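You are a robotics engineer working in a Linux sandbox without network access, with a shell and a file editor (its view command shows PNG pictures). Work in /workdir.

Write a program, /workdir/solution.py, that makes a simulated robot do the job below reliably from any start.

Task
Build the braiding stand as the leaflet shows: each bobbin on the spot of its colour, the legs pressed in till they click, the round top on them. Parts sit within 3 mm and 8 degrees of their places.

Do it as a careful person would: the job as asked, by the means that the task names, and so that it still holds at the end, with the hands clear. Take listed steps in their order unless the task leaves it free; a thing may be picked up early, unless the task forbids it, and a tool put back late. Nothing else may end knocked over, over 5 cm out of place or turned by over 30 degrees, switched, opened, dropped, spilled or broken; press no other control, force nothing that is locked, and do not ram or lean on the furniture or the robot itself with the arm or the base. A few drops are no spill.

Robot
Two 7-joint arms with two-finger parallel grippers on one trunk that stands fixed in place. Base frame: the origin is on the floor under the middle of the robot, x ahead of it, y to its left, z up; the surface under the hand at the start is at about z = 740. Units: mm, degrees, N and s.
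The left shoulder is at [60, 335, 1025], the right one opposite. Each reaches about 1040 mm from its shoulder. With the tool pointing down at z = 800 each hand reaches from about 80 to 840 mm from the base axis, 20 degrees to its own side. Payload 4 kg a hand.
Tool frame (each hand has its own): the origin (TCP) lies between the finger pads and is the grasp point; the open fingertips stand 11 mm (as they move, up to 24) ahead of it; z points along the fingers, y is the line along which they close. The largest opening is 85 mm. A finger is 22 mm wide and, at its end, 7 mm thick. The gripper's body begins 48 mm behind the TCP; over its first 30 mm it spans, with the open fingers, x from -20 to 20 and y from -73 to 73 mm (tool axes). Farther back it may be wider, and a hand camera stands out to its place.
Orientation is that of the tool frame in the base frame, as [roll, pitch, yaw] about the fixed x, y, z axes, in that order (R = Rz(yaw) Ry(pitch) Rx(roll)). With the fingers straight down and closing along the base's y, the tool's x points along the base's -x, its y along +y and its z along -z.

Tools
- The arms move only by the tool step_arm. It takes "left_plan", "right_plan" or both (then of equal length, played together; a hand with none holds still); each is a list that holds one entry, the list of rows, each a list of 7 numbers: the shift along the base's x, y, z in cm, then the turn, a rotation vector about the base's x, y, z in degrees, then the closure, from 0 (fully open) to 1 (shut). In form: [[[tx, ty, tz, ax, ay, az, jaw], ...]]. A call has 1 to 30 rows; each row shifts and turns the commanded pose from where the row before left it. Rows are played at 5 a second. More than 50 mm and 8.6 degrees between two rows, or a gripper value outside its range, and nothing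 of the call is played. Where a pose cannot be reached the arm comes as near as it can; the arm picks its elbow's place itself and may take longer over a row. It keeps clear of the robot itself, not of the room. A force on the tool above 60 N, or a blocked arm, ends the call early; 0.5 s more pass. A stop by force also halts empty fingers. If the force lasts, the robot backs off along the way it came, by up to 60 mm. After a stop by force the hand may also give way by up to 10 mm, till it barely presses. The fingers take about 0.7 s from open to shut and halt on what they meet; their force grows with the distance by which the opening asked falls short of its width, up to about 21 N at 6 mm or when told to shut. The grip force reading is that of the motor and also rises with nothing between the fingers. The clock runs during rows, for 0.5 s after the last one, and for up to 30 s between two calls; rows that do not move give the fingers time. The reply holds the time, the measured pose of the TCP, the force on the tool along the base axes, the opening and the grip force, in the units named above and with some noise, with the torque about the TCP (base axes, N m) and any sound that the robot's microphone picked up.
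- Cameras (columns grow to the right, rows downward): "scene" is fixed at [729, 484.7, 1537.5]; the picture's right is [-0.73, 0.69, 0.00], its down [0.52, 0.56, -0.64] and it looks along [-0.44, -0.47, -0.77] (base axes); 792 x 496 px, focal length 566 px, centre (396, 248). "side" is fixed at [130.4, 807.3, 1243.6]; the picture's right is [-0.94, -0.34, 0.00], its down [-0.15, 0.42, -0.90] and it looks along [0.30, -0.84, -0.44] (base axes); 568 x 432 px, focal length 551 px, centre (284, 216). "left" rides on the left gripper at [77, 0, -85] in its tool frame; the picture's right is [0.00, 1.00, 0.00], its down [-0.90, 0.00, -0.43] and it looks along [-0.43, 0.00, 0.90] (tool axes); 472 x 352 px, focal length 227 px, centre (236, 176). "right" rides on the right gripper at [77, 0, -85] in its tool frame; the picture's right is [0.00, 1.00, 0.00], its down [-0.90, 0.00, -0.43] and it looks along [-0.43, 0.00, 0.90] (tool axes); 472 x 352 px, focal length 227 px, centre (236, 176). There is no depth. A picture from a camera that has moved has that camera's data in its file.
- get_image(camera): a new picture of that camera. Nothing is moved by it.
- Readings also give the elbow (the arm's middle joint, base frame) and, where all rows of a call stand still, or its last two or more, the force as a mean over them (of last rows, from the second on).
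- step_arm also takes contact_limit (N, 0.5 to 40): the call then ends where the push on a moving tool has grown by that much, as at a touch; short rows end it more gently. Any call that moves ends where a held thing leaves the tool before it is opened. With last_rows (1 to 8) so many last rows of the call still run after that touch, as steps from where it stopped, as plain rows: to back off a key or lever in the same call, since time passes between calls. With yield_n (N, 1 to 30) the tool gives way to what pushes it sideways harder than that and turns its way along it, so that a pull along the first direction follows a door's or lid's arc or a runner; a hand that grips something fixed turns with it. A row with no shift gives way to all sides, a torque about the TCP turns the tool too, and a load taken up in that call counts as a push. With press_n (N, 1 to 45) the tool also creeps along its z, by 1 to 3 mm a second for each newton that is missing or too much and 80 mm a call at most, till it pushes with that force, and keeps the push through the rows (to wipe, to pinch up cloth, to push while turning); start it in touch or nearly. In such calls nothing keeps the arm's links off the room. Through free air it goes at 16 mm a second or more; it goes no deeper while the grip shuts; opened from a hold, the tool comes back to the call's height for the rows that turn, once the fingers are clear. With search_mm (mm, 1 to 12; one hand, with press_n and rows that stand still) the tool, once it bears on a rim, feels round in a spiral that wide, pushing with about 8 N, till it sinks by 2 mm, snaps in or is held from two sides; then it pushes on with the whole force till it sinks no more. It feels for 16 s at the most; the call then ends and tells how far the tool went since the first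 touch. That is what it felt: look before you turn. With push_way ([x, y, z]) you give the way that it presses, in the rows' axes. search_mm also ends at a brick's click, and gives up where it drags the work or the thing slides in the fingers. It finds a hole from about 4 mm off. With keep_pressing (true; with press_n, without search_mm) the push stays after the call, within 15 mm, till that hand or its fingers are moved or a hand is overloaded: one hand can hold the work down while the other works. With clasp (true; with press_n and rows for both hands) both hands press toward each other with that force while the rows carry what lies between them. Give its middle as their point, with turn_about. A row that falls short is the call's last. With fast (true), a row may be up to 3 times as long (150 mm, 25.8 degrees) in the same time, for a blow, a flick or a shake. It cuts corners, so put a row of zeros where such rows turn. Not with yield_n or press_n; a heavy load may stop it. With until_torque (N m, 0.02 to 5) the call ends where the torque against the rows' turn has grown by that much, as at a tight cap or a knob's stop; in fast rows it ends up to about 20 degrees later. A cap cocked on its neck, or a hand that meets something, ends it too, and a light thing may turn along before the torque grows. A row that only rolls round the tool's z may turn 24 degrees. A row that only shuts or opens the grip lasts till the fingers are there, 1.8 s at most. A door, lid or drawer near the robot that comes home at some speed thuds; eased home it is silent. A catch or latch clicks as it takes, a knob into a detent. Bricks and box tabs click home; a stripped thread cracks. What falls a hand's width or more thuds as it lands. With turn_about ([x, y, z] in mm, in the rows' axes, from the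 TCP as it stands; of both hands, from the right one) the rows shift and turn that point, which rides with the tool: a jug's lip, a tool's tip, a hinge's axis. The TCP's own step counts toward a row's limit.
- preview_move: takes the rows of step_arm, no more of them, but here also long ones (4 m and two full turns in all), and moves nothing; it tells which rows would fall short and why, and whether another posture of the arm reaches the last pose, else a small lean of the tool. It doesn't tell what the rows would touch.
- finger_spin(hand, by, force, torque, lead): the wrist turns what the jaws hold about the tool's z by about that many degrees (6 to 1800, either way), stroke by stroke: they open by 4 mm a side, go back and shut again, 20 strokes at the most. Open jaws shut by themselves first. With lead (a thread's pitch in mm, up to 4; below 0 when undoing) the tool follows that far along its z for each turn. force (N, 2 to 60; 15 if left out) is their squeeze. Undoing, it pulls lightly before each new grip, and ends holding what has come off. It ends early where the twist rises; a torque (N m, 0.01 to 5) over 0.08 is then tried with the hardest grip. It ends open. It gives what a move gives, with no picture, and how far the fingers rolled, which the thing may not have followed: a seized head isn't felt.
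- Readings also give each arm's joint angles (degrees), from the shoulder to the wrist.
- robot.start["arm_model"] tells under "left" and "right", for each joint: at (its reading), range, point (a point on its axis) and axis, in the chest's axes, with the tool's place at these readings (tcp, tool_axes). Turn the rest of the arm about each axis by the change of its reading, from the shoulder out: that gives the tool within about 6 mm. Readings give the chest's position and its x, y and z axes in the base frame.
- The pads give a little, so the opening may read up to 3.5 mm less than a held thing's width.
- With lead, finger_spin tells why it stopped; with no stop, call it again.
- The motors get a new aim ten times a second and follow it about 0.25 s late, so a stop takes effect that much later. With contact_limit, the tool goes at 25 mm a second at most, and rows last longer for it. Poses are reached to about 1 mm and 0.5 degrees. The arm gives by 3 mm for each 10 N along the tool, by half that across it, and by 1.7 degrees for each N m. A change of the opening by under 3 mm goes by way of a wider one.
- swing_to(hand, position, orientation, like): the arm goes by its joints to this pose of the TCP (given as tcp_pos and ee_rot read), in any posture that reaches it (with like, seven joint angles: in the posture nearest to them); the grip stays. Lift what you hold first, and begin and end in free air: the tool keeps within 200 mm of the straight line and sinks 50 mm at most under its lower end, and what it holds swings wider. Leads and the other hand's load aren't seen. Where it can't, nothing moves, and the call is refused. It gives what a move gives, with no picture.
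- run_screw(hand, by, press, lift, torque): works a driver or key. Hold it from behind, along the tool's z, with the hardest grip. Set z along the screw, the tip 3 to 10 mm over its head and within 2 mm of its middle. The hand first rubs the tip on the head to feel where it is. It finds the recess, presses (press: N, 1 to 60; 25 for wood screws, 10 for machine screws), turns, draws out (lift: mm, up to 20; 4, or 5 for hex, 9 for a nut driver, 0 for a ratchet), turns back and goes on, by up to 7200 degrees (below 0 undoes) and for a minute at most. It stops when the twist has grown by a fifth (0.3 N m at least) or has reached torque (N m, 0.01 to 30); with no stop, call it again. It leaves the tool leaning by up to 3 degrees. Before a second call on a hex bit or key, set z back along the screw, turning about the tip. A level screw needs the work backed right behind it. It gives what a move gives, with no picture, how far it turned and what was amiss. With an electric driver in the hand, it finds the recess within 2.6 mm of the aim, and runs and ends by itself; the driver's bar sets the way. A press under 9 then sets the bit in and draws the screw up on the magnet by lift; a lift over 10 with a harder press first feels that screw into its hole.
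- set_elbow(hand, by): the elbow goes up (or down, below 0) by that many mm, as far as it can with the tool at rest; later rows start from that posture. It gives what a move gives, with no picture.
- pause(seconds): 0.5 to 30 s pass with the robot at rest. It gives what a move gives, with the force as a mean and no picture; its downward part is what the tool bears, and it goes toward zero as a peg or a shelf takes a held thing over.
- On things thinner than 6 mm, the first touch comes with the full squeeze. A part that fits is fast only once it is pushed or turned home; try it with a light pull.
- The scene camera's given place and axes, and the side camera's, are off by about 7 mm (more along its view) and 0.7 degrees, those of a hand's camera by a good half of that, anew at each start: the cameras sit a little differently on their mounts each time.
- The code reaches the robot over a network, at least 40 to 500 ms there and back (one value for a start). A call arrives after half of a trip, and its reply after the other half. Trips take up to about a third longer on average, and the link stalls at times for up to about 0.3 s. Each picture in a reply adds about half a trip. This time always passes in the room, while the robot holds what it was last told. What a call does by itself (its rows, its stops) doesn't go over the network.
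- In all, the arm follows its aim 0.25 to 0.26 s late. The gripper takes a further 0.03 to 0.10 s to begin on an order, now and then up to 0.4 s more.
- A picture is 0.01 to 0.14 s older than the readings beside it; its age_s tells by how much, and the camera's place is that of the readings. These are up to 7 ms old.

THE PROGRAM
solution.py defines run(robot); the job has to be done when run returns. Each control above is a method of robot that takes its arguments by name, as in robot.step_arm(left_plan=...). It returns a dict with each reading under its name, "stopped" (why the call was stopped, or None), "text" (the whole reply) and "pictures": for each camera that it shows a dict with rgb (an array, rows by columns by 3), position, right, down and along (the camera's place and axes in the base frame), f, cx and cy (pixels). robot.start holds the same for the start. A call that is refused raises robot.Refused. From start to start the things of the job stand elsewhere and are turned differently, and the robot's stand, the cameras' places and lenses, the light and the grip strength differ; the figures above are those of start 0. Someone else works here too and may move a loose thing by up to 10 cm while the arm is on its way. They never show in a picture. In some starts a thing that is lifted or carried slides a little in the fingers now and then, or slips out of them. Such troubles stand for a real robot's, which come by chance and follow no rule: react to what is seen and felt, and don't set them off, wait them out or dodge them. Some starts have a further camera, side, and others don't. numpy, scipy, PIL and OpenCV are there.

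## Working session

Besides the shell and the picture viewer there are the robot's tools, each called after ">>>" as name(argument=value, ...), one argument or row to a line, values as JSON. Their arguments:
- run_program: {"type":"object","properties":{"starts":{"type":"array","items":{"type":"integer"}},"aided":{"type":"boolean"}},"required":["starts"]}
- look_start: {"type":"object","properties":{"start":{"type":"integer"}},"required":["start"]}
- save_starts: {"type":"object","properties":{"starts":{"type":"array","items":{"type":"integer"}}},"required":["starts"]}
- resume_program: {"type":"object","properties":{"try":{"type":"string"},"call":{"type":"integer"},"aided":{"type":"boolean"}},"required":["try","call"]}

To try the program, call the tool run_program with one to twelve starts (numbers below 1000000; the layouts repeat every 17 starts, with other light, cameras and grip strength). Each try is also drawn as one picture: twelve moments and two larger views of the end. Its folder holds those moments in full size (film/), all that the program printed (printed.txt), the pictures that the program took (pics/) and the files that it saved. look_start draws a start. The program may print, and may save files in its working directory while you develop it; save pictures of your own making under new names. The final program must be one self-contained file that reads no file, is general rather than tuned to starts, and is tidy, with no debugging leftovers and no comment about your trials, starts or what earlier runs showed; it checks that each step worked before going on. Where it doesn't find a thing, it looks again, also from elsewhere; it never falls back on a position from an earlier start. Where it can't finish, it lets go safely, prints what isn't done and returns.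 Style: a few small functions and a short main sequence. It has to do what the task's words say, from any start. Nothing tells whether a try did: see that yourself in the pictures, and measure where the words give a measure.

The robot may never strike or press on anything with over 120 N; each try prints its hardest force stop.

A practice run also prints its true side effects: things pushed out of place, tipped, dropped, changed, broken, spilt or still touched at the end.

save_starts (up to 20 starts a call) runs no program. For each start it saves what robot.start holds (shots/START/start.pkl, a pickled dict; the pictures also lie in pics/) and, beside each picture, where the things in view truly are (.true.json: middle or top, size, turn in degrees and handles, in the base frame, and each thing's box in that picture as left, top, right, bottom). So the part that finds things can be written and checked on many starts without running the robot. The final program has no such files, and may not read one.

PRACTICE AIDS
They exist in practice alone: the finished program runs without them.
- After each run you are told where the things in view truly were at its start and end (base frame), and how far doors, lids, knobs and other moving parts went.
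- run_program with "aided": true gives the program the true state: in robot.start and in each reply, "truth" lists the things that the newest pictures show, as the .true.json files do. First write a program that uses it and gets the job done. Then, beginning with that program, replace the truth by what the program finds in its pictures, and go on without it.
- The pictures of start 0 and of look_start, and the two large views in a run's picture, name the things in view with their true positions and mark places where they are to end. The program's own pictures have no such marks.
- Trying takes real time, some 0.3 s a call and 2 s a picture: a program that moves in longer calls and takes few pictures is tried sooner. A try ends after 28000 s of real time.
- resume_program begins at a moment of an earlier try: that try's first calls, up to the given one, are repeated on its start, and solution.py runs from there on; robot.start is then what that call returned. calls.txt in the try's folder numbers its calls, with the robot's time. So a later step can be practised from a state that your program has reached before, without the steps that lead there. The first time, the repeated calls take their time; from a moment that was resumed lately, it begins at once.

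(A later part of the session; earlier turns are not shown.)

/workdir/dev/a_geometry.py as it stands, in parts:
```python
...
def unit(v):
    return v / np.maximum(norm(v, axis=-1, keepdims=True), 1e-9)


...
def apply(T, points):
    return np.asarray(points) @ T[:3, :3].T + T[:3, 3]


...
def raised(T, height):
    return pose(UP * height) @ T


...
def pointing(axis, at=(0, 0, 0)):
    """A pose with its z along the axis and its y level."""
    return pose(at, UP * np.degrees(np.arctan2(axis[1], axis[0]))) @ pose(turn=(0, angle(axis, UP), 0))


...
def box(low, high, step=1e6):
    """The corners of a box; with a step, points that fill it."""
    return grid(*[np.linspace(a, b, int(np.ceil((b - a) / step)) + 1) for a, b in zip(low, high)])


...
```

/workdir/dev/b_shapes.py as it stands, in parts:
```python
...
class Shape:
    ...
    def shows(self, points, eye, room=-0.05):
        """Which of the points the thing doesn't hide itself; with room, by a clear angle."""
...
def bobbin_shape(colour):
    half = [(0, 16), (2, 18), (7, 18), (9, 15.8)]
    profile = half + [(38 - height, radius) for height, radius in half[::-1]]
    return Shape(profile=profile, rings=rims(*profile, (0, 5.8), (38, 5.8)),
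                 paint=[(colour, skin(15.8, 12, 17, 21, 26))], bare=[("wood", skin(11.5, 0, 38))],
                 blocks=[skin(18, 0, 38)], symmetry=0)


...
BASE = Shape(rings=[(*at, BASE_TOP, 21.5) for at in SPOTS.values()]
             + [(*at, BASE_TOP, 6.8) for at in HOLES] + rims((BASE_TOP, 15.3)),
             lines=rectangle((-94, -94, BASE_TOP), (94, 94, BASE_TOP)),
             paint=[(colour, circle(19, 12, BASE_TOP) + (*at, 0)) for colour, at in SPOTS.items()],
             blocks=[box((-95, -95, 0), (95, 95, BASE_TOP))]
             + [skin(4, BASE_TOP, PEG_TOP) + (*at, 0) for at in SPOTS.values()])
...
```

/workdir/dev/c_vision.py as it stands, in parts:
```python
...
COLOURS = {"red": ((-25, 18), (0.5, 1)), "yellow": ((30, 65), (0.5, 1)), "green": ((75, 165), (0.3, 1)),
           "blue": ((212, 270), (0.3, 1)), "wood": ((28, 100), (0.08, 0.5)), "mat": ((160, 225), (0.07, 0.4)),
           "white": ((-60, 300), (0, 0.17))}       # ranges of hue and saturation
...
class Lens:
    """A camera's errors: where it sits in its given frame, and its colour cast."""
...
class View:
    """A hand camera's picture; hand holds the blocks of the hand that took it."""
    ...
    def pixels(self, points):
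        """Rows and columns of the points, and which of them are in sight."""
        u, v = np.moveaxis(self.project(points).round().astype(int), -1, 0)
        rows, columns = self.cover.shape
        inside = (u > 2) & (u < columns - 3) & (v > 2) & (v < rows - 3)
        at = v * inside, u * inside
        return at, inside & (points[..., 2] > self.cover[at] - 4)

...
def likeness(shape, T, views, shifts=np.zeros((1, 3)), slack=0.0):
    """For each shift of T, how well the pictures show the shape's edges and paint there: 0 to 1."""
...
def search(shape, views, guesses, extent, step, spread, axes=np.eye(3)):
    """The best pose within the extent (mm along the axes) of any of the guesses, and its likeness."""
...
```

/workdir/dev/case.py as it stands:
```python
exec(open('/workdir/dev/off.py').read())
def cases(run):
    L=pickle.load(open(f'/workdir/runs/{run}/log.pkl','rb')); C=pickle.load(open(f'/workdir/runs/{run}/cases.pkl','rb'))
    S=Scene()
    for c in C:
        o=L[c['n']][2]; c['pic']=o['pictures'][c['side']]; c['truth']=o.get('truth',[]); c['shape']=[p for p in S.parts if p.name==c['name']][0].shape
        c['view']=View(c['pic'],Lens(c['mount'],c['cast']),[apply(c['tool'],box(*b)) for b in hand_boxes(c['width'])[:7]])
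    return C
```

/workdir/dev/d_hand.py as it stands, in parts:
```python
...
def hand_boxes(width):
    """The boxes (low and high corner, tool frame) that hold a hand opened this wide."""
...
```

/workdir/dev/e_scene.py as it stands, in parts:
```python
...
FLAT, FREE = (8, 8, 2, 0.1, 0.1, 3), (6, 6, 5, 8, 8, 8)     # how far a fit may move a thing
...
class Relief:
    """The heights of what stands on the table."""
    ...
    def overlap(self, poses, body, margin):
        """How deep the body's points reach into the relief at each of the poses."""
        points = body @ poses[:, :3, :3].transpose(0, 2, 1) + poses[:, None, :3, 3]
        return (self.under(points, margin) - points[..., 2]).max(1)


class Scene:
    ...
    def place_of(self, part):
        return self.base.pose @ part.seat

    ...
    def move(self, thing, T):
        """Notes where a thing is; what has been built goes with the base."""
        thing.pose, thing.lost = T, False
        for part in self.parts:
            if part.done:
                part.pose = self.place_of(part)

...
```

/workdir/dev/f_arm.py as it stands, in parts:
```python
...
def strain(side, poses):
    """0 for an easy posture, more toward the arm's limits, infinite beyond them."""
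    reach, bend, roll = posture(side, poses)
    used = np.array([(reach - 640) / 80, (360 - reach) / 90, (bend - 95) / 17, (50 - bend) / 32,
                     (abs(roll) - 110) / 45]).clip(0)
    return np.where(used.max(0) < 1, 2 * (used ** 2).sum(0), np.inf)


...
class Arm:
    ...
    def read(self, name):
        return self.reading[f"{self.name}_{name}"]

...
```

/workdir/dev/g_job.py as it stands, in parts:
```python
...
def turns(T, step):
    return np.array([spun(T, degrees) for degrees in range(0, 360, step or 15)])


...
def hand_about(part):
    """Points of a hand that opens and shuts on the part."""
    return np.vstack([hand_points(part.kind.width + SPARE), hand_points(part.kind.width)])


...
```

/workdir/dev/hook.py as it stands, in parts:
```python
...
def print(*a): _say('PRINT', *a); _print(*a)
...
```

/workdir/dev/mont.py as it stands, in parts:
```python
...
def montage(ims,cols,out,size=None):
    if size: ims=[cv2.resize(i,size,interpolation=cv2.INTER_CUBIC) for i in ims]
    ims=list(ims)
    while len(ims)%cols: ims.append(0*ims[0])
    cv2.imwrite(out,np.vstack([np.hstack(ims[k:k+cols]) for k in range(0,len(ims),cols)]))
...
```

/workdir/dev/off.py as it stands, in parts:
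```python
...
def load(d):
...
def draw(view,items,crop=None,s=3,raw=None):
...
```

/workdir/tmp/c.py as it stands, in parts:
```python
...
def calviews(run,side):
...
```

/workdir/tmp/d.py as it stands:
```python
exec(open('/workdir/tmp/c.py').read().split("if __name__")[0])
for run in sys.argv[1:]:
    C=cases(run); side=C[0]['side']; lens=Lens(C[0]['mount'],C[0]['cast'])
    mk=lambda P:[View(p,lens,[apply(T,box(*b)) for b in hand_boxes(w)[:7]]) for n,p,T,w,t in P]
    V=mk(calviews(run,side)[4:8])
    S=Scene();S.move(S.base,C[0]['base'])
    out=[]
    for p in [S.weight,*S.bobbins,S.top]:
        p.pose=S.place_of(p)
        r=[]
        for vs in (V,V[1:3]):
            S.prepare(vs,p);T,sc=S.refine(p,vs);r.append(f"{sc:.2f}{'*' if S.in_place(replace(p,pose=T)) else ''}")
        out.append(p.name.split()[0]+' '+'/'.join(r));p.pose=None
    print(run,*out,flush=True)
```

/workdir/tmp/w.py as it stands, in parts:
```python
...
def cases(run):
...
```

```bash
cd /workdir && cat > dev/see.py <<'E'
exec(open('/workdir/tmp/c.py').read().split("if __name__")[0])
def get(run,side,n,k=2):
    C=[c for c in cases(run) if c['side']==side];lens=Lens(C[0]['mount'],C[0]['cast'])
    P=[q for q in calviews(run,side) if q[0]<=n][-k:]
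    return [View(p,lens,[apply(T,box(*b)) for b in hand_boxes(w)[:7]]) for _,p,T,w,t in P],P
E
cat > tmp/v.py <<'E'
exec(open('/workdir/dev/see.py').read())
ims=[]
for run,n,col,c,ax in (('014_start1',99,'red',(378,-454,758),(0.05,-1,0)),('014_start16',133,'green',(280,-437,758),(-0.06,-1,0))):
    V,P=get(run,'right',n);sh=bobbin_shape(col);T=pointing(ax,np.array(c)-19*unit(np.array(ax)))
    T,sc=search(sh,V,[T],(3,3,3),1.5,FREE)
    for v,q in zip(V,P):
        ims.append(draw(v,[(sh,T)],crop=50,s=4,raw=q[1]))
        e=apply(inv(T),v.eye);r=[]
        for cl,pts in sh.paint+sh.bare:
            at,seen=v.pixels(apply(T,pts[sh.shows(pts,e,.35)]));hsv=cv2.cvtColor(np.float32(v.rgb/v.lens.cast),cv2.COLOR_RGB2HSV)[at][seen]
            r.append((cl,int(seen.sum()),int((v.coloured[cl][at]&seen).sum()),np.median(hsv,0) if len(hsv) else 0))
        print(run,likeness(sh,T,[v]),r)
    print(sc)
montage(ims,4,'tmp/a.png')
E
python tmp/v.py
```

```text
014_start1 [0.26] [('red', 18, 15, array([ 26.47,   0.65, 142.29], dtype=float32)), ('wood', 16, 4, array([33.39,  0.55, 86.85], dtype=float32))]
014_start1 [0.24] [('red', 4, 4, array([181.58,   0.66, 146.71], dtype=float32)), ('wood', 16, 0, array([34.09,  0.56, 79.  ], dtype=float32))]
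0.25036169481912013
014_start16 [0.28] [('green', 15, 15, array([131.61,   0.51, 119.97], dtype=float32)), ('wood', 16, 0, array([35.39,  0.55, 78.23], dtype=float32))]
014_start16 [0.32] [('green', 5, 5, array([132.36,   0.52, 115.9 ], dtype=float32)), ('wood', 16, 1, array([35.23,  0.55, 69.97], dtype=float32))]
0.2517811577675831
```

View /workdir/tmp/a.png

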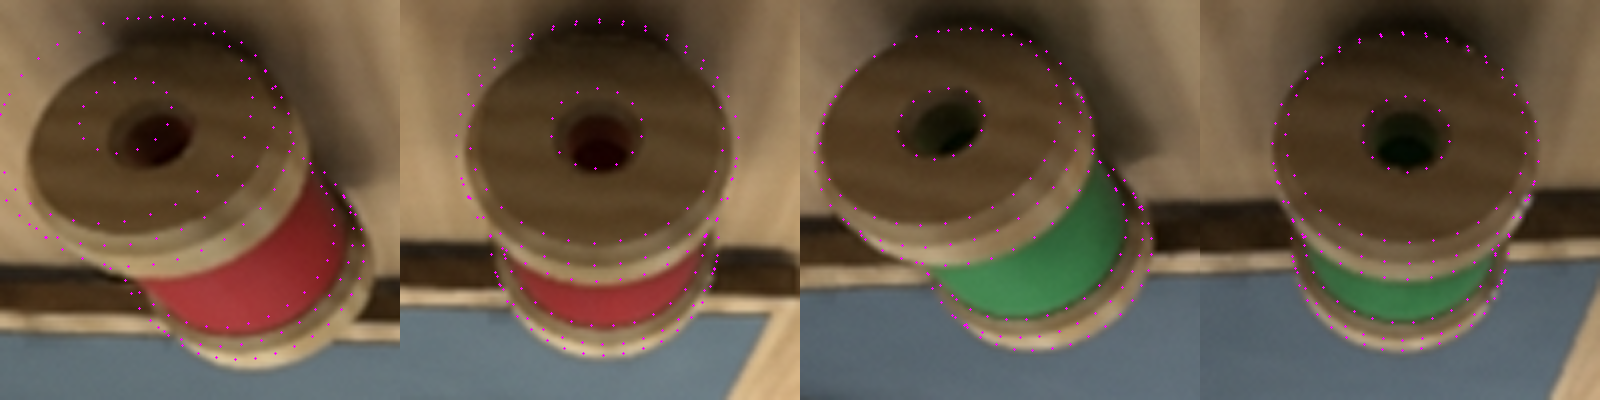

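```bash
cd /workdir && sed -i 's/"wood": ((28, 100), (0.08, 0.5))/"wood": ((28, 100), (0.08, 0.64))/' dev/c_vision.py && python tmp/v.py | grep -v '^014' ; python tmp/d.py 013_start5 013_start8 013_start14; cat dev/calls.py; python - <<'E'
import pickle,numpy as np
np.set_printoptions(suppress=True,precision=1,linewidth=200)
L=pickle.load(open('runs/014_start1/log.pkl','rb'))
print([(j['range']) for j in L[0][2]['arm_model']['right']['joints']] if 'joints' in L[0][2]['arm_model']['right'] else L[0][2]['arm_model']['right'])
for n in list(range(90,100))+list(range(136,144)):
    nm,kw,o=L[n]
    print(n,nm,o.get('right_tcp_pos'),o.get('right_ee_rot'),o.get('right_joint angles'),o.get('right_elbow'))
    if nm=='preview_move': print('    ',o['text'][:700])
E
```

```text
0.8349880528611716
0.8481735188680103
013_start5 counterweight 0.05/0.05* red 0.06/0.08 green 0.17/0.14* yellow 0.26/0.19* blue 0.07*/0.09* round 0.13/0.13
013_start8 counterweight 0.05/0.06 red 0.06/0.07* green 0.16/0.14 yellow 0.32/0.32 blue 0.08/0.13* round 0.15/0.15
013_start14 counterweight 0.06/0.09 red 0.08/0.08 green 0.13*/0.25 yellow 0.17/0.22 blue 0.10/0.10 round 0.12/0.12
import pickle,sys,numpy as np
np.set_printoptions(suppress=True,linewidth=200,precision=1)
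L=pickle.load(open(f'/workdir/runs/{sys.argv[1]}/log.pkl','rb'))
for i in range(int(sys.argv[2]),min(len(L),int(sys.argv[3])+1)):
    n,kw,o=L[i]
    if n=='step_arm':
        h=[k for k in kw if 'plan' in k][0][:-5]; r=np.array(kw[h+'_plan'][0])
        print(i,h[0],len(r),'d',r[:,:3].sum(0)*10,r[:,3:6].sum(0),'jaw',r[-1,6].round(2),{k:v for k,v in kw.items() if 'plan' not in k},'->',o[h+'_tcp_pos'],'F',o[h+'_wrist_force'],'w',o[h+'_gripper_width'],o[h+'_finger_force'],'t',o['time_s'],(o['stopped'] or '')[:70],[l for l in o['text'].split('\n') if 'heard' in l])
    elif n=='get_image': print(i,'image',[(t['name'][:9],t['centre'],t['tilt']) for t in o.get('truth',[]) if len(sys.argv)>4 and sys.argv[4] in t['name']])
    else: print(i,n,o['text'][:100])
{'at': [-1.66, 17.64, -38.94, 75.84, 10.98, 90.24, 144.14], 'range': [[-175.0, 175.0], [-126.0, 126.0], [-175.0, 175.0], [2.0, 145.0], [-175.0, 175.0], [-117.0, 117.0], [-175.0, 175.0]], 'point': [[60.0, -330.0, -128.4], [59.8, -335.4, 0.0], [123.4, -343.6, 200.5], [183.5, -340.4, 402.2], [348.6, -213.1, 404.3], [434.4, -150.9, 404.8], [434.3, -150.7, 237.4]], 'axis': [[0.0, 0.0, 1.0], [0.029, 0.9996, 0.0], [-0.303, 0.0088, -0.953], [-0.5762, 0.7948, 0.1905], [-0.8101, -0.5862, -0.0045], [-0.5862, 0.8101, 0.0001], [-0.0001, -0.0002, 1.0]], 'slides': [False, False, False, False, False, False, False], 'tcp': [434.3, -150.7, 95.3], 'tool_axes': [[-1.0, -0.0005, -0.0001], [-0.0005, 1.0, 0.0002], [0.0001, 0.0002, -1.0]]}
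90 get_image None None None None
91 step_arm [329.2, -500.0, 1099.3] [-179.9, 0.0, 78.8] [-7.7, 0.3, 25.2, 96.4, -0.1, 83.4, 111.6] [64.1, -334.4, 1446.8]
92 preview_move None None None None
     every row is in reach
93 preview_move None None None None
     every row is in reach
94 step_arm [329.1, -500.1, 1099.3] [-179.9, 0.0, 78.8] [-7.7, 0.3, 25.2, 96.4, -0.1, 83.5, 111.6] [64.1, -334.4, 1446.8]
95 step_arm [308.2, -463.8, 832.9] [179.9, 45.0, -86.5] [-23.8, 51.8, 46.1, 109.4, -43.7, 88.0, 10.6] [361.5, -470.0, 1278.3]
96 get_image None None None None
97 step_arm [378.8, -459.9, 830.1] [179.9, 45.0, -86.3] [-19.5, 54.3, 43.9, 100.6, -48.9, 92.0, 1.4] [382.8, -451.2, 1268.4]
98 step_arm [377.9, -461.5, 818.7] [-179.9, 45.0, -86.8] [-20.2, 55.4, 43.4, 100.9, -49.8, 90.9, 2.2] [383.4, -456.8, 1262.6]
99 get_image None None None None
136 step_arm [377.5, -467.9, 808.8] [-179.9, 34.9, -88.2] [114.1, -46.8, 151.8, 106.5, -5.7, 55.5, -42.7] [198.8, -596.8, 1315.8]
137 step_arm [377.6, -467.5, 767.2] [-179.9, 35.0, -88.2] [115.4, -51.9, 153.7, 106.8, -4.8, 50.4, -41.3] [218.3, -615.8, 1286.8]
138 step_arm [377.6, -467.5, 767.5] [-179.9, 35.0, -88.2] [115.4, -51.8, 153.7, 106.8, -4.8, 50.4, -41.4] [218.3, -615.8, 1286.8]
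139 get_image None None None None
140 step_arm [378.7, -466.9, 813.5] [-179.9, 35.0, -88.2] [114.7, -46.1, 152.5, 106.3, -6.6, 56.1, -42.3] [200.5, -595.4, 1316.7]
141 preview_move None None None None
     right hand would fall short: row 11, 12, 13, 14, 15, 17, 18 (row 11: joint 1, 7 at its end (1 is at the shoulder); short by 6.0 mm and 1.0 degrees; another posture of the arm reaches the last pose)
142 preview_move None None None None
     right hand would fall short: row 12, 13, 14, 15, 17, 18 (row 12: joint 1, 7 at its end (1 is at the shoulder); short by 16.0 mm and 3.0 degrees; another posture of the arm reaches the last pose)
143 preview_move None None None None
     right hand would fall short: row 11, 12, 13, 14, 15, 17, 18 (row 11: joint 1, 7 at its end (1 is at the shoulder); short by 11.0 mm and 2.0 degrees; another posture of the arm reaches the last pose)
```

```bash
cd /workdir && grep -v "check_grip\|confirm base\| find leg" runs/014_start1/trace.txt | grep -v "would fall" | cut -c1-220 | tail -22; echo; grep -v "confirm base\| find leg" runs/014_start16/trace.txt | sed -n '/^\[159/,/^\[230/p' | cut -c1-200 | head -40; echo; grep -c "would fall" runs/01[34]_*/trace.txt | tr '\n' ' '; grep -h "out of reach" runs/014_*/trace.txt | cut -c1-200
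```

```text
[214 401s p69] confirm red bobbin True 0.34 (0.24/0.34!) at [ 369.8 -457.4  762.2] tilt 79.8/90 err [-3.2 -3.4  4.2] 
[214 401s p69] PRINT Trying again: the red bobbin needs another grasp.
[246 401s p69] choose_grasp ===== red bobbin NONE 
[248 401s p69] choose_grasp ===== red bobbin right [ 368.6 -463.5  772.5] z [ 1.1  5.6 -8.2] posture [409.4  49.6  21.6] 
[255 417s p71] confirm red bobbin True 0.34 (0.24/0.34!) at [ 372.3 -453.5  758.5] tilt 76.3/90 err [-0.7  0.5  0.5] 
[265 433s p72]    > stopped in row 2 (right hand): touch {'contact_limit': 9} [[-0.1, 0.6, -1.3]]
[299 436s p72] choose_grasp ===== red bobbin NONE 
[302 448s p72] choose_grasp ===== red bobbin left [ 366.5 -200.1  779.5] z [ -0.   0. -10.] posture [620.   57.7  29.8] 
[307 457s p74] confirm red bobbin True 0.85 (0.85/0.86) at [ 368.6 -204.6  769.2] tilt 90.1/90 err [ 0.6  0.4 -0.8] 
[317 472s p75]    > stopped in row 2 (left hand): touch {'contact_limit': 9} [[0.5, 0.4, -1.0]]
[322 480s p75] choose_grasp ===== red bobbin right [ 366.2 -211.   776.6] z [-0.   7.1 -7.1] posture [322.2  45.6   2.6] 
[327 487s p77] confirm red bobbin True 0.90 (0.90/0.77) at [ 364.3 -203.5  770.9] tilt 90.4/90 err [-0.7 -0.5  0.9] 
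[335 495s p78] PRINT Trying again: there is no room for the hand that sets the red bobbin down.
[340 502s p78]    > stopped in row 2 (right hand): touch {'contact_limit': 9} [[0.3, 0.0, 1.5]]
[350 520s p82] find red bobbin 0.69 at [ 365.5 -204.1  769.3] tilt 88.1/90 err [-0.5  1.9 -0.7] 
[352 520s p82] choose_grasp ===== red bobbin right [ 365.6 -197.   776.6] z [-0.1 -7.1 -7.1] posture [472.8  66.2 -17.7] 
[357 533s p84] confirm red bobbin True 0.84 (0.84/0.84) at [ 365.2 -204.8  770. ] tilt 90.2/90 err [-0.8  1.2 -0. ] 
[370 554s p87]    > stopped in row 3 (right hand): touch {'contact_limit': 9} [[-0.8, -0.2, 0.7]]
[370 554s p87] insert True short -5.2 
[375 560s p89] confirm red bobbin True 0.48 (0.48/0.49) at [438.3 -43.4 791.4] tilt 1.5/180 err [-1.7  0.6  0.4] 
[375 560s p89] PRINT Giving up: the red bobbin can't be put in its place.
[376 565s p89] PRINT Not in place: red bobbin, green bobbin, yellow bobbin, blue bobbin, leg 2, leg 1, leg 4, leg 3, round top.

[159 272s p52] find green bobbin 0.49 at [ 281.9 -436.7  757.4] tilt 90.1/90 err [ 1.9  0.3 -0.6] 
[161 272s p52]    > right hand would fall short: row 7, 8, 9, 10, 11, 12, 13, 14, 15, 16, 17, 18, 19, 20, 21, 22, 23 (row 7: the arm would meet the robot's body; short by 19.0 mm and 11.0 de {} [None]
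[162 272s p52]    > right hand would fall short: row 5, 9, 10, 11, 12, 13, 14, 15, 16, 17, 18, 19, 20, 21, 22, 23, 24, 25, 26 (row 5: the arm would meet the robot's body; short by 7.0 mm and {} [None]
[163 272s p52]    > right hand would fall short: row 5, 9, 10, 11, 12, 13, 14, 15, 16, 17, 18, 19, 20, 21, 22, 23, 24, 25, 26, 27, 28, 29 (row 5: the arm would meet the robot's body; short b {} [None]
[165 272s p52]    > right hand would fall short: row 7, 8, 9, 10, 11, 12, 13, 14, 15, 16, 17, 18, 19, 20, 21, 22, 23 (row 7: the arm would meet the robot's body; short by 19.0 mm and 11.0 de {} [None]
[166 272s p52]    > right hand would fall short: row 5, 9, 10, 11, 12, 13, 14, 15, 16, 17, 18, 19, 20, 21, 22, 23, 24, 25, 26 (row 5: the arm would meet the robot's body; short by 7.0 mm and {} [None]
[167 272s p52] choose_grasp ===== green bobbin right [ 281.3 -446.8  764.2] z [ 0.4  7.1 -7.1] posture [393.1  55.    8.4] 
[173 282s p54] confirm green bobbin True 0.34 (0.22/0.34!) at [ 282.1 -436.9  760. ] tilt 80.6/90 err [2.1 0.1 2. ] 
[177 288s p55] check_grip 0.19/0.38! w 35.3 grip [ 0.9 -0.5 13. ] TRUE [-1.  -0.4 13.9] axis [45.5 -0. ] at [ 282.9 -439.1  757.7] tilt 88.2/90 err [-0.1 -2.1 -0.3] off [-121.8 -445.3  -14.8] 
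[183 297s p56] check_grip 0.54/0.60 w 35.3 grip [ 3.9 -0.5 11.3] TRUE [-0.4 -0.2 14.3] axis [45.4 -0.1] at [408.4  24.  857.2] tilt 0.3/2 err [0.4 0.  5.2] off [-1.4 -0.2 66. ] 
[188 303s p57] check_grip 0.55/0.59 w 35.3 grip [ 2.6 -0.6 12.9] TRUE [-1.3  0.5 14.2] axis [45.5 -0. ] at [412.7  24.8 816.9] tilt 0.3/2 err [ 1.7 -0.2  3.9] off [ 1.4  0.4 25.8] 
[190 304s p58] check_grip 0.57/0.59 w 35.3 grip [ 2.4 -0.5 13.4] TRUE [-1.1 -0.1 13.3] axis [45.5  0. ] at [411.9  24.7 819.7] tilt 0.3/2 err [ 1.9 -1.3  2.7] off [ 0.6  0.1 28.5] 
[191 307s p58]    > stopped in row 2 (right hand): touch {'contact_limit': 9} [[0.0, 0.4, 1.0]]
[191 307s p58] insert True short 3.0 
[198 314s p60] confirm green bobbin True 0.59 (0.59/0.59) at [411.9  25.2 791.5] tilt 0.2/0 err [ 1.9 -0.8  0.5] 
[201 319s p60] choose_grasp ===== yellow bobbin left [463.7 303.4 778. ] z [ -0.  -0. -10.] posture [409.8  29.1 -49.5] 
[206 325s p62] confirm yellow bobbin True 0.80 (0.80/0.81) at [463.2 304.9 771.9] tilt 0.8/0 err [-0.8 -0.1  0.9] 
[210 330s p63] check_grip 0.82/0.82 w 35.5 grip [-1.8 -0.4  7.7] TRUE [-1.4  0.5  7.8] axis [-0.1  0.5] at [462.1 306.4 771.1] tilt 0.0/0 err [-0.9  0.4  0.1] off [-20.3 352.  -20.4] 
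[216 339s p64] check_grip 0.75/0.76 w 35.5 grip [-1.6 -0.   7.9] TRUE [-1.3  0.2  8.1] axis [-0.   0.5] at [480.7 -43.7 855.2] tilt 0.1/1 err [-0.3  0.3  0.2] off [-0.2  2.  64. ] 
[219 342s p65] check_grip 0.75/0.75 w 35.5 grip [-1.4 -0.1  7.4] TRUE [-0.9 -0.1  7.2] axis [0.  0.5] at [480.5 -45.  820.8] tilt 0.4/0 err [-0.5 -0.  -0.2] off [ 0.7 -0.  29.5] 
[220 345s p65]    > stopped in row 2 (left hand): touch {'contact_limit': 9} [[-0.9, 0.5, 0.0]]
[220 345s p65] insert True short -0.2 
[225 349s p67] confirm yellow bobbin True 0.87 (0.87/0.78) at [479.8 -44.6 791.5] tilt 0.5/0 err [-0.2  0.4  0.5] 
[229 356s p67] choose_grasp ===== blue bobbin right [296.5 279.1 778. ] z [ -0.  -0. -10.] posture [661.1  65.2   8.9] 
[234 365s p69] confirm blue bobbin True 0.81 (0.81/0.83) at [297.2 278.5 771.6] tilt 0.5/0 err [ 1.2 -0.5  0.6] 
[238 370s p70] check_grip 0.84/0.68 w 35.8 grip [0.5 1.1 7.3] TRUE [ 0.3 -0.5  7.3] axis [0.  0.1] at [299.5 277.4 771. ] tilt 0.0/0 err [ 1.5 -0.6  0. ] off [-114.   390.3  -20.4] 
[243 376s p71] check_grip 0.81/0.81 w 34.7 grip [ 0.4  1.2 10.5] TRUE [ 0.6 -0.2 10.9] axis [0.  0.1] at [ 409.1 -114.9  850.4] tilt 0.2/0 err [ 1.1 -0.9  0.4] off [-0.2 -0.7 59.2] 
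[246 379s p72] check_grip 0.80/0.80 w 34.7 grip [ 0.5  1.3 11.2] TRUE [ 0.3 -0.3 10.7] axis [0.  0.1] at [ 410.5 -114.6  819.5] tilt 0.2/0 err [ 1.5 -0.6 -0.5] off [-0.5  0.4 28.2] 
[247 382s p72]    > stopped in row 2 (right hand): touch {'contact_limit': 9} [[0.6, 0.0, 0.7]]
[247 382s p72] insert True short -1.0 
[252 386s p74] confirm blue bobbin True 0.72 (0.72/0.65) at [ 411.3 -115.1  791.7] tilt 0.8/0 err [ 1.3 -1.1  0.7] 
[255 391s p74] choose_grasp ===== leg 1 left [411.4 154.7 941. ] z [ -0.  -0. -10.] posture [455.1  56.5 -72.2] 
[261 398s p76] confirm leg 1 True 0.70 (0.70/0.69) at [409.5 155.1 860.2] tilt 0.2/0 err [-0.5  0.1  0.2] 
[270 409s p77] check_grip 0.72/0.73 w 18.0 grip [-0.1  0.5 81.3] TRUE [ 0.4  0.5 81.5] axis [ 0.1 -0.4] at [367.6 -85.2 915.2] tilt 0.3/0 err [-0.4 -0.2  0.2] off [-0.9  1.6 54.9] 
[275 414s p78] check_grip 0.70/0.70 w 18.0 grip [ 0.1  0.4 81.2] TRUE [ 1.   0.4 80.9] axis [-0.  -0.4] at [367.1 -86.2 882.7] tilt 0.5/1 err [-0.9 -0.2 -0.3] off [-0.5  1.4 22.6] 
[277 416s p79] check_grip 0.69/0.73 w 18.0 grip [ 0.2  0.1 81.3] TRUE [ 0.2  0.4 81. ] axis [-0.1 -0.3] at [367.9 -86.7 880.7] tilt 0.5/0 err [-0.1  0.3 -0.3] off [ 1.3  0.  20.6] 
[279 417s p80] check_grip 0.64/0.69 w 18.0 grip [ 0.2  0.2 81.4] TRUE [ 0.8  0.7 81. ] axis [-0.1 -0.3] at [367.3 -86.8 880.6] tilt 0.1/0 err [-0.7  0.2 -0.4] off [-0.1 -0.2 20.7] 
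[280 419s p80]    > heard: snap | stopped in row 1 (left hand): touch {'contact_limit': 9} [[-0.4, -0.1, 0.4]]
[280 419s p80] insert True short 0.1 
[284 422s p80] choose_grasp ===== leg 2 left [480.3 154.5 940. ] z [ -0.  -0. -10.] posture [509.8  60.7 -83.2] 

runs/013_start12/trace.txt:0 runs/013_start14/trace.txt:2 runs/013_start4/trace.txt:0 runs/013_start5/trace.txt:0 runs/013_start8/trace.txt:2 runs/013_start9/trace.txt:25 runs/014_start1/trace.txt:57 runs/014_start10/trace.txt:0 runs/014_start11/trace.txt:0 runs/014_start13/trace.txt:0 runs/014_start15/trace.txt:0 runs/014_start16/trace.txt:5 runs/014_start2/trace.txt:9 runs/014_start5/trace.txt:0 [320 496s p84]    > right hand out of reach, approached as far as the arm can: row 12 (row 12: joint 4 at its end (1 is at the shoulder); short by 10.0 mm and 2.0 degrees) {} [[-0.4, -0.8, -2.0]]
[365 601s p101]    > right hand out of reach, approached as far as the arm can: row 13 (row 13: joint 4 at its end (1 is at the shoulder); short by 22.0 mm and 5.0 degrees) {} [[0.1, 0.3, -0.8]]
[354 477s p87]    > right hand out of reach, approached as far as the arm can: row 8 (row 8: joint 4 at its end (1 is at the shoulder); short by 12.0 mm and 0.0 degrees) {} [[0.3, -0.3, -2.2]]
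```

```bash
cd /workdir && python - <<'E'
import pickle,numpy as np,glob
np.set_printoptions(suppress=True,precision=0,linewidth=220)
for d in sorted(glob.glob('runs/01[34]_*')):
    L=pickle.load(open(d+'/log.pkl','rb'))
    s=d[5:]
    for side in ('left','right'):
        J=np.array([o[side+'_joint angles'] for n,kw,o in L if side+'_joint angles' in o]);N=[i for i,(n,kw,o) in enumerate(L) if side+'_joint angles' in o]
        bad=[N[k] for k in range(len(J)) if abs(J[k,0])>80 or abs(J[k,2])>80]
        s+=f" | {side} J1 {J[:,0].min():.0f}..{J[:,0].max():.0f} J2 {J[:,1].min():.0f} J3 {J[:,2].min():.0f}..{J[:,2].max():.0f} J5 {J[:,4].min():.0f}..{J[:,4].max():.0f} bad {len(bad)} {bad[:1]}"
    print(s)
L=pickle.load(open('runs/014_start1/log.pkl','rb'))
for n in range(99,120):
    nm,kw,o=L[n]
    if nm=='step_arm':print(n,np.array(o.get('right_tcp_pos')),np.array(o.get('right_ee_rot')),np.array(o.get('right_joint angles')),np.array(o.get('right_elbow')))
print([l for l in L[0][2]['arm_model']['left']['axis']])
E
```

```text
013_start12 | left J1 -52..53 J2 -16 J3 -56..38 J5 -28..38 bad 0 [] | right J1 -46..49 J2 -15 J3 -52..21 J5 -8..36 bad 0 []
013_start14 | left J1 -61..82 J2 -21 J3 -52..72 J5 -36..45 bad 6 [27] | right J1 -14..93 J2 -33 J3 -24..70 J5 -59..30 bad 14 [139]
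013_start4 | left J1 -39..66 J2 -15 J3 -43..32 J5 -28..39 bad 0 [] | right J1 -152..-38 J2 -48 J3 -153..-43 J5 -46..31 bad 224 [4]
013_start5 | left J1 -36..151 J2 -24 J3 -40..152 J5 -76..37 bad 115 [391] | right J1 -50..91 J2 -27 J3 -56..104 J5 -63..40 bad 72 [438]
013_start8 | left J1 -57..42 J2 -16 J3 -97..18 J5 -59..69 bad 18 [188] | right J1 -52..57 J2 -14 J3 -56..14 J5 -24..42 bad 0 []
013_start9 | left J1 -175..43 J2 -57 J3 -169..11 J5 -36..62 bad 123 [0] | right J1 -26..64 J2 -14 J3 -41..18 J5 -30..51 bad 0 []
014_start1 | left J1 -29..56 J2 -14 J3 -34..29 J5 -22..32 bad 0 [] | right J1 -43..155 J2 -59 J3 -42..158 J5 -50..34 bad 104 [130]
014_start10 | left J1 -24..61 J2 -14 J3 -28..50 J5 -35..30 bad 0 [] | right J1 -20..64 J2 -14 J3 -32..81 J5 -42..32 bad 10 [335]
014_start11 | left J1 -33..52 J2 -14 J3 -41..25 J5 -27..40 bad 0 [] | right J1 -43..63 J2 -15 J3 -46..21 J5 -21..39 bad 0 []
014_start13 | left J1 4..72 J2 -20 J3 -16..78 J5 -51..22 bad 0 [] | right J1 -22..76 J2 -14 J3 -33..70 J5 -31..32 bad 0 []
014_start15 | left J1 23..91 J2 -31 J3 -8..79 J5 -55..30 bad 18 [32] | right J1 -16..71 J2 -14 J3 -32..51 J5 -43..30 bad 0 []
014_start16 | left J1 -41..64 J2 -15 J3 -47..30 J5 -17..48 bad 0 [] | right J1 -102..127 J2 -66 J3 -129..166 J5 -82..62 bad 171 [9]
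014_start2 | left J1 -26..92 J2 -14 J3 -30..82 J5 -72..28 bad 30 [110] | right J1 -40..60 J2 -15 J3 -50..54 J5 -27..36 bad 0 []
014_start5 | left J1 -36..72 J2 -15 J3 -40..30 J5 -15..41 bad 0 [] | right J1 -54..54 J2 -25 J3 -60..15 J5 -26..44 bad 0 []
100 [ 378. -462.  830.] [-180.   45.  -87.] [-20.  54.  44. 101. -49.  92.   1.] [ 379. -456. 1267.]
101 [ 353. -565.  985.] [-177.  -24.   70.] [-43.  24.  16.  94. -24.  82. 136.] [ 180. -452. 1410.]
103 [ 276. -455.  988.] [175. -21.  13.] [-36. -16.  12. 135. -18.  47.  70.] [ -39. -266. 1428.]
105 [ 372. -477. 1009.] [-174.    2.  -16.] [-32.  10.  -2. 103.  -5.  70.  16.] [ 117. -372. 1439.]
107 [ 319. -421. 1001.] [172.  14. 120.] [-21. -12.  -4. 128.   4.  49. 135.] [ -28. -301. 1436.]
111 [ 319. -421. 1001.] [172.  14. 120.] [-21. -12.  -4. 128.   4.  49. 135.] [ -28. -303. 1436.]
112 [ 306. -464.  839.] [-175.   44.  -80.] [-35.  45.  27. 110. -36.  78.   4.] [ 296. -507. 1323.]
113 [ 306. -464.  835.] [180.  45. -86.] [-35.  46.  28. 109. -36.  79.   0.] [ 303. -512. 1316.]
115 [ 377. -460.  830.] [-180.   45.  -86.] [-31.  49.  25. 100. -41.  82.  -8.] [ 330. -498. 1299.]
116 [ 378. -461.  818.] [-180.   45.  -86.] [-30.  51.  26. 100. -42.  82.  -6.] [ 337. -497. 1292.]
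118 [ 377. -460.  830.] [180.  45. -86.] [-30.  49.  26. 100. -41.  83.  -7.] [ 334. -493. 1299.]
119 [ 362. -560.  988.] [155.   2. 171.] [ -13.   34.   64.   94.  -40.   96. -104.] [ 292. -395. 1371.]
[[0.0, 0.0, -1.0], [0.057, 0.9984, 0.0], [0.2414, -0.0138, 0.9703], [0.4983, 0.8598, -0.1117], [0.8644, -0.5026, -0.013], [0.5027, 0.8645, 0.0018], [0.0035, 0.0001, -1.0]]
```

```bash
cd /workdir && grep "^\[33[0-9]\|^\[36[0-9]" runs/014_start1/trace.txt | cut -c1-260; cat > tmp/v.py <<'E'
exec(open('/workdir/dev/see.py').read())
C=cases('014_start1');c=[c for c in C if 330<c['n']<336][-1]
S=Scene();S.move(S.base,c['base']);rel=Relief(c['blocks']+[apply(c['base'],b) for b in BASE.blocks],740)
part=S.bobbins[0]
for g in (c['prior'],c['grip']):
    poses=raised(turns(S.place_of(part),0)@inv(g),3)
    print(apply(g,part.shape.middle),np.degrees(g[:2,2]))
    print(' strain',np.maximum(strain(-1,poses),strain(-1,raised(poses,70))))
    print(' overlap',rel.overlap(poses,hand_about(part),4));print(' y',poses[:,2,1].max())
E
python tmp/v.py
```

```text
[331 494s p78] check_grip 0.52/0.49 w 35.3 grip [-1.3  1.6 11.1] TRUE [-0.3  0.3  9.6] axis [40.4 -0.5] at [ 362.7 -202.2  769.7] tilt 89.9/90 err [-1.3  1.8 -0.3] off [ -78.  -138.5   -1.9] 
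[333 495s p78]    > right hand would fall short: row 10, 11, 12, 13, 14, 15, 16, 18, 19 (row 10: joint 1, 7 at its end (1 is at the shoulder); short by 4.0 mm and 2.0 degrees; another postur {} [None]
[334 495s p78]    > right hand would fall short: row 10, 11, 12, 13, 14, 15, 16, 17, 19, 20 (row 10: joint 1, 7 at its end (1 is at the shoulder); short by 7.0 mm and 4.0 degrees; another po {} [None]
[335 495s p78]    > right hand would fall short: row 10, 11, 12, 13, 14, 15, 17, 18 (row 10: joint 1, 7 at its end (1 is at the shoulder); short by 5.0 mm and 2.0 degrees; another posture of {} [None]
[335 495s p78] PRINT Trying again: there is no room for the hand that sets the red bobbin down.
[361 539s p85] check_grip 0.51/0.54 w 35.0 grip [1.6 0.3 8.3] TRUE [-0.8  0.3 10.2] axis [40.8 -0.5] at [ 365.  -202.9  769.6] tilt 89.9/90 err [-0.   3.1 -0.4] off [ -75.8 -177.1   -1.9] 
[366 548s p86] check_grip 0.50/0.59 w 35.0 grip [-3.2  0.4 13.6] TRUE [-0.4 -0.  10.2] axis [40.8 -0.5] at [438.9 -45.6 846.6] tilt 0.1/179 err [-0.1 -0.6 -4.4] off [-1.7 -0.7 56. ] 
[366 548s p86] confirm base True 0.86 (0.86/0.86) at [508.8 -44.4 773. ] tilt 0.1/0 err [-1.2  0.6 -0. ] 
[369 551s p87] check_grip 0.50/0.57 w 35.0 grip [-3.7  0.5 14.2] TRUE [-0.4 -0.2 10.1] axis [40.8 -0.5] at [438.8 -44.8 819.7] tilt 0.4/179 err [-0.2 -0.8 -5.3] off [ 0.   0.  28.8] 
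[369 551s p87] confirm base True 0.83 (0.83/0.84) at [508.8 -44.3 773.2] tilt 0.1/0 err [-1.2  0.7  0.2] 
[-0.32  0.07 10.33] [40.44  0.15]
 strain [ inf  inf  inf  inf  inf  inf  inf 1.47 1.19 1.18 1.34 1.66  inf  inf  inf  inf  inf  inf 1.63 1.31 1.15 1.16 1.43  inf]
 overlap [-5.95 -5.94 -5.93 -5.93 -5.92 -5.92 -5.91  2.62 12.43  4.63 -5.91 -5.91 -5.92 -5.92 -5.93  4.9  22.81 22.96 -5.95 -5.96 -5.96 -5.96 -5.96 -5.95]
 y 0.003578143223384487
[-1.27  1.64 11.08] [40.36 -0.47]
 strain [ inf  inf  inf  inf  inf  inf  inf 1.38 1.13 1.12 1.29 1.62  inf  inf  inf  inf  inf  inf 1.67 1.34 1.18 1.2  1.48  inf]
 overlap [-6.98 -6.99 -7.   -7.   -7.01 -7.01 -7.02  1.98 11.7   3.88 -7.02 -7.02 -7.01 -7.   -7.    3.06 21.63 21.13 -6.98 -6.97 -6.97 -6.97 -6.97 -6.98]
 y -0.007282084869291436
```

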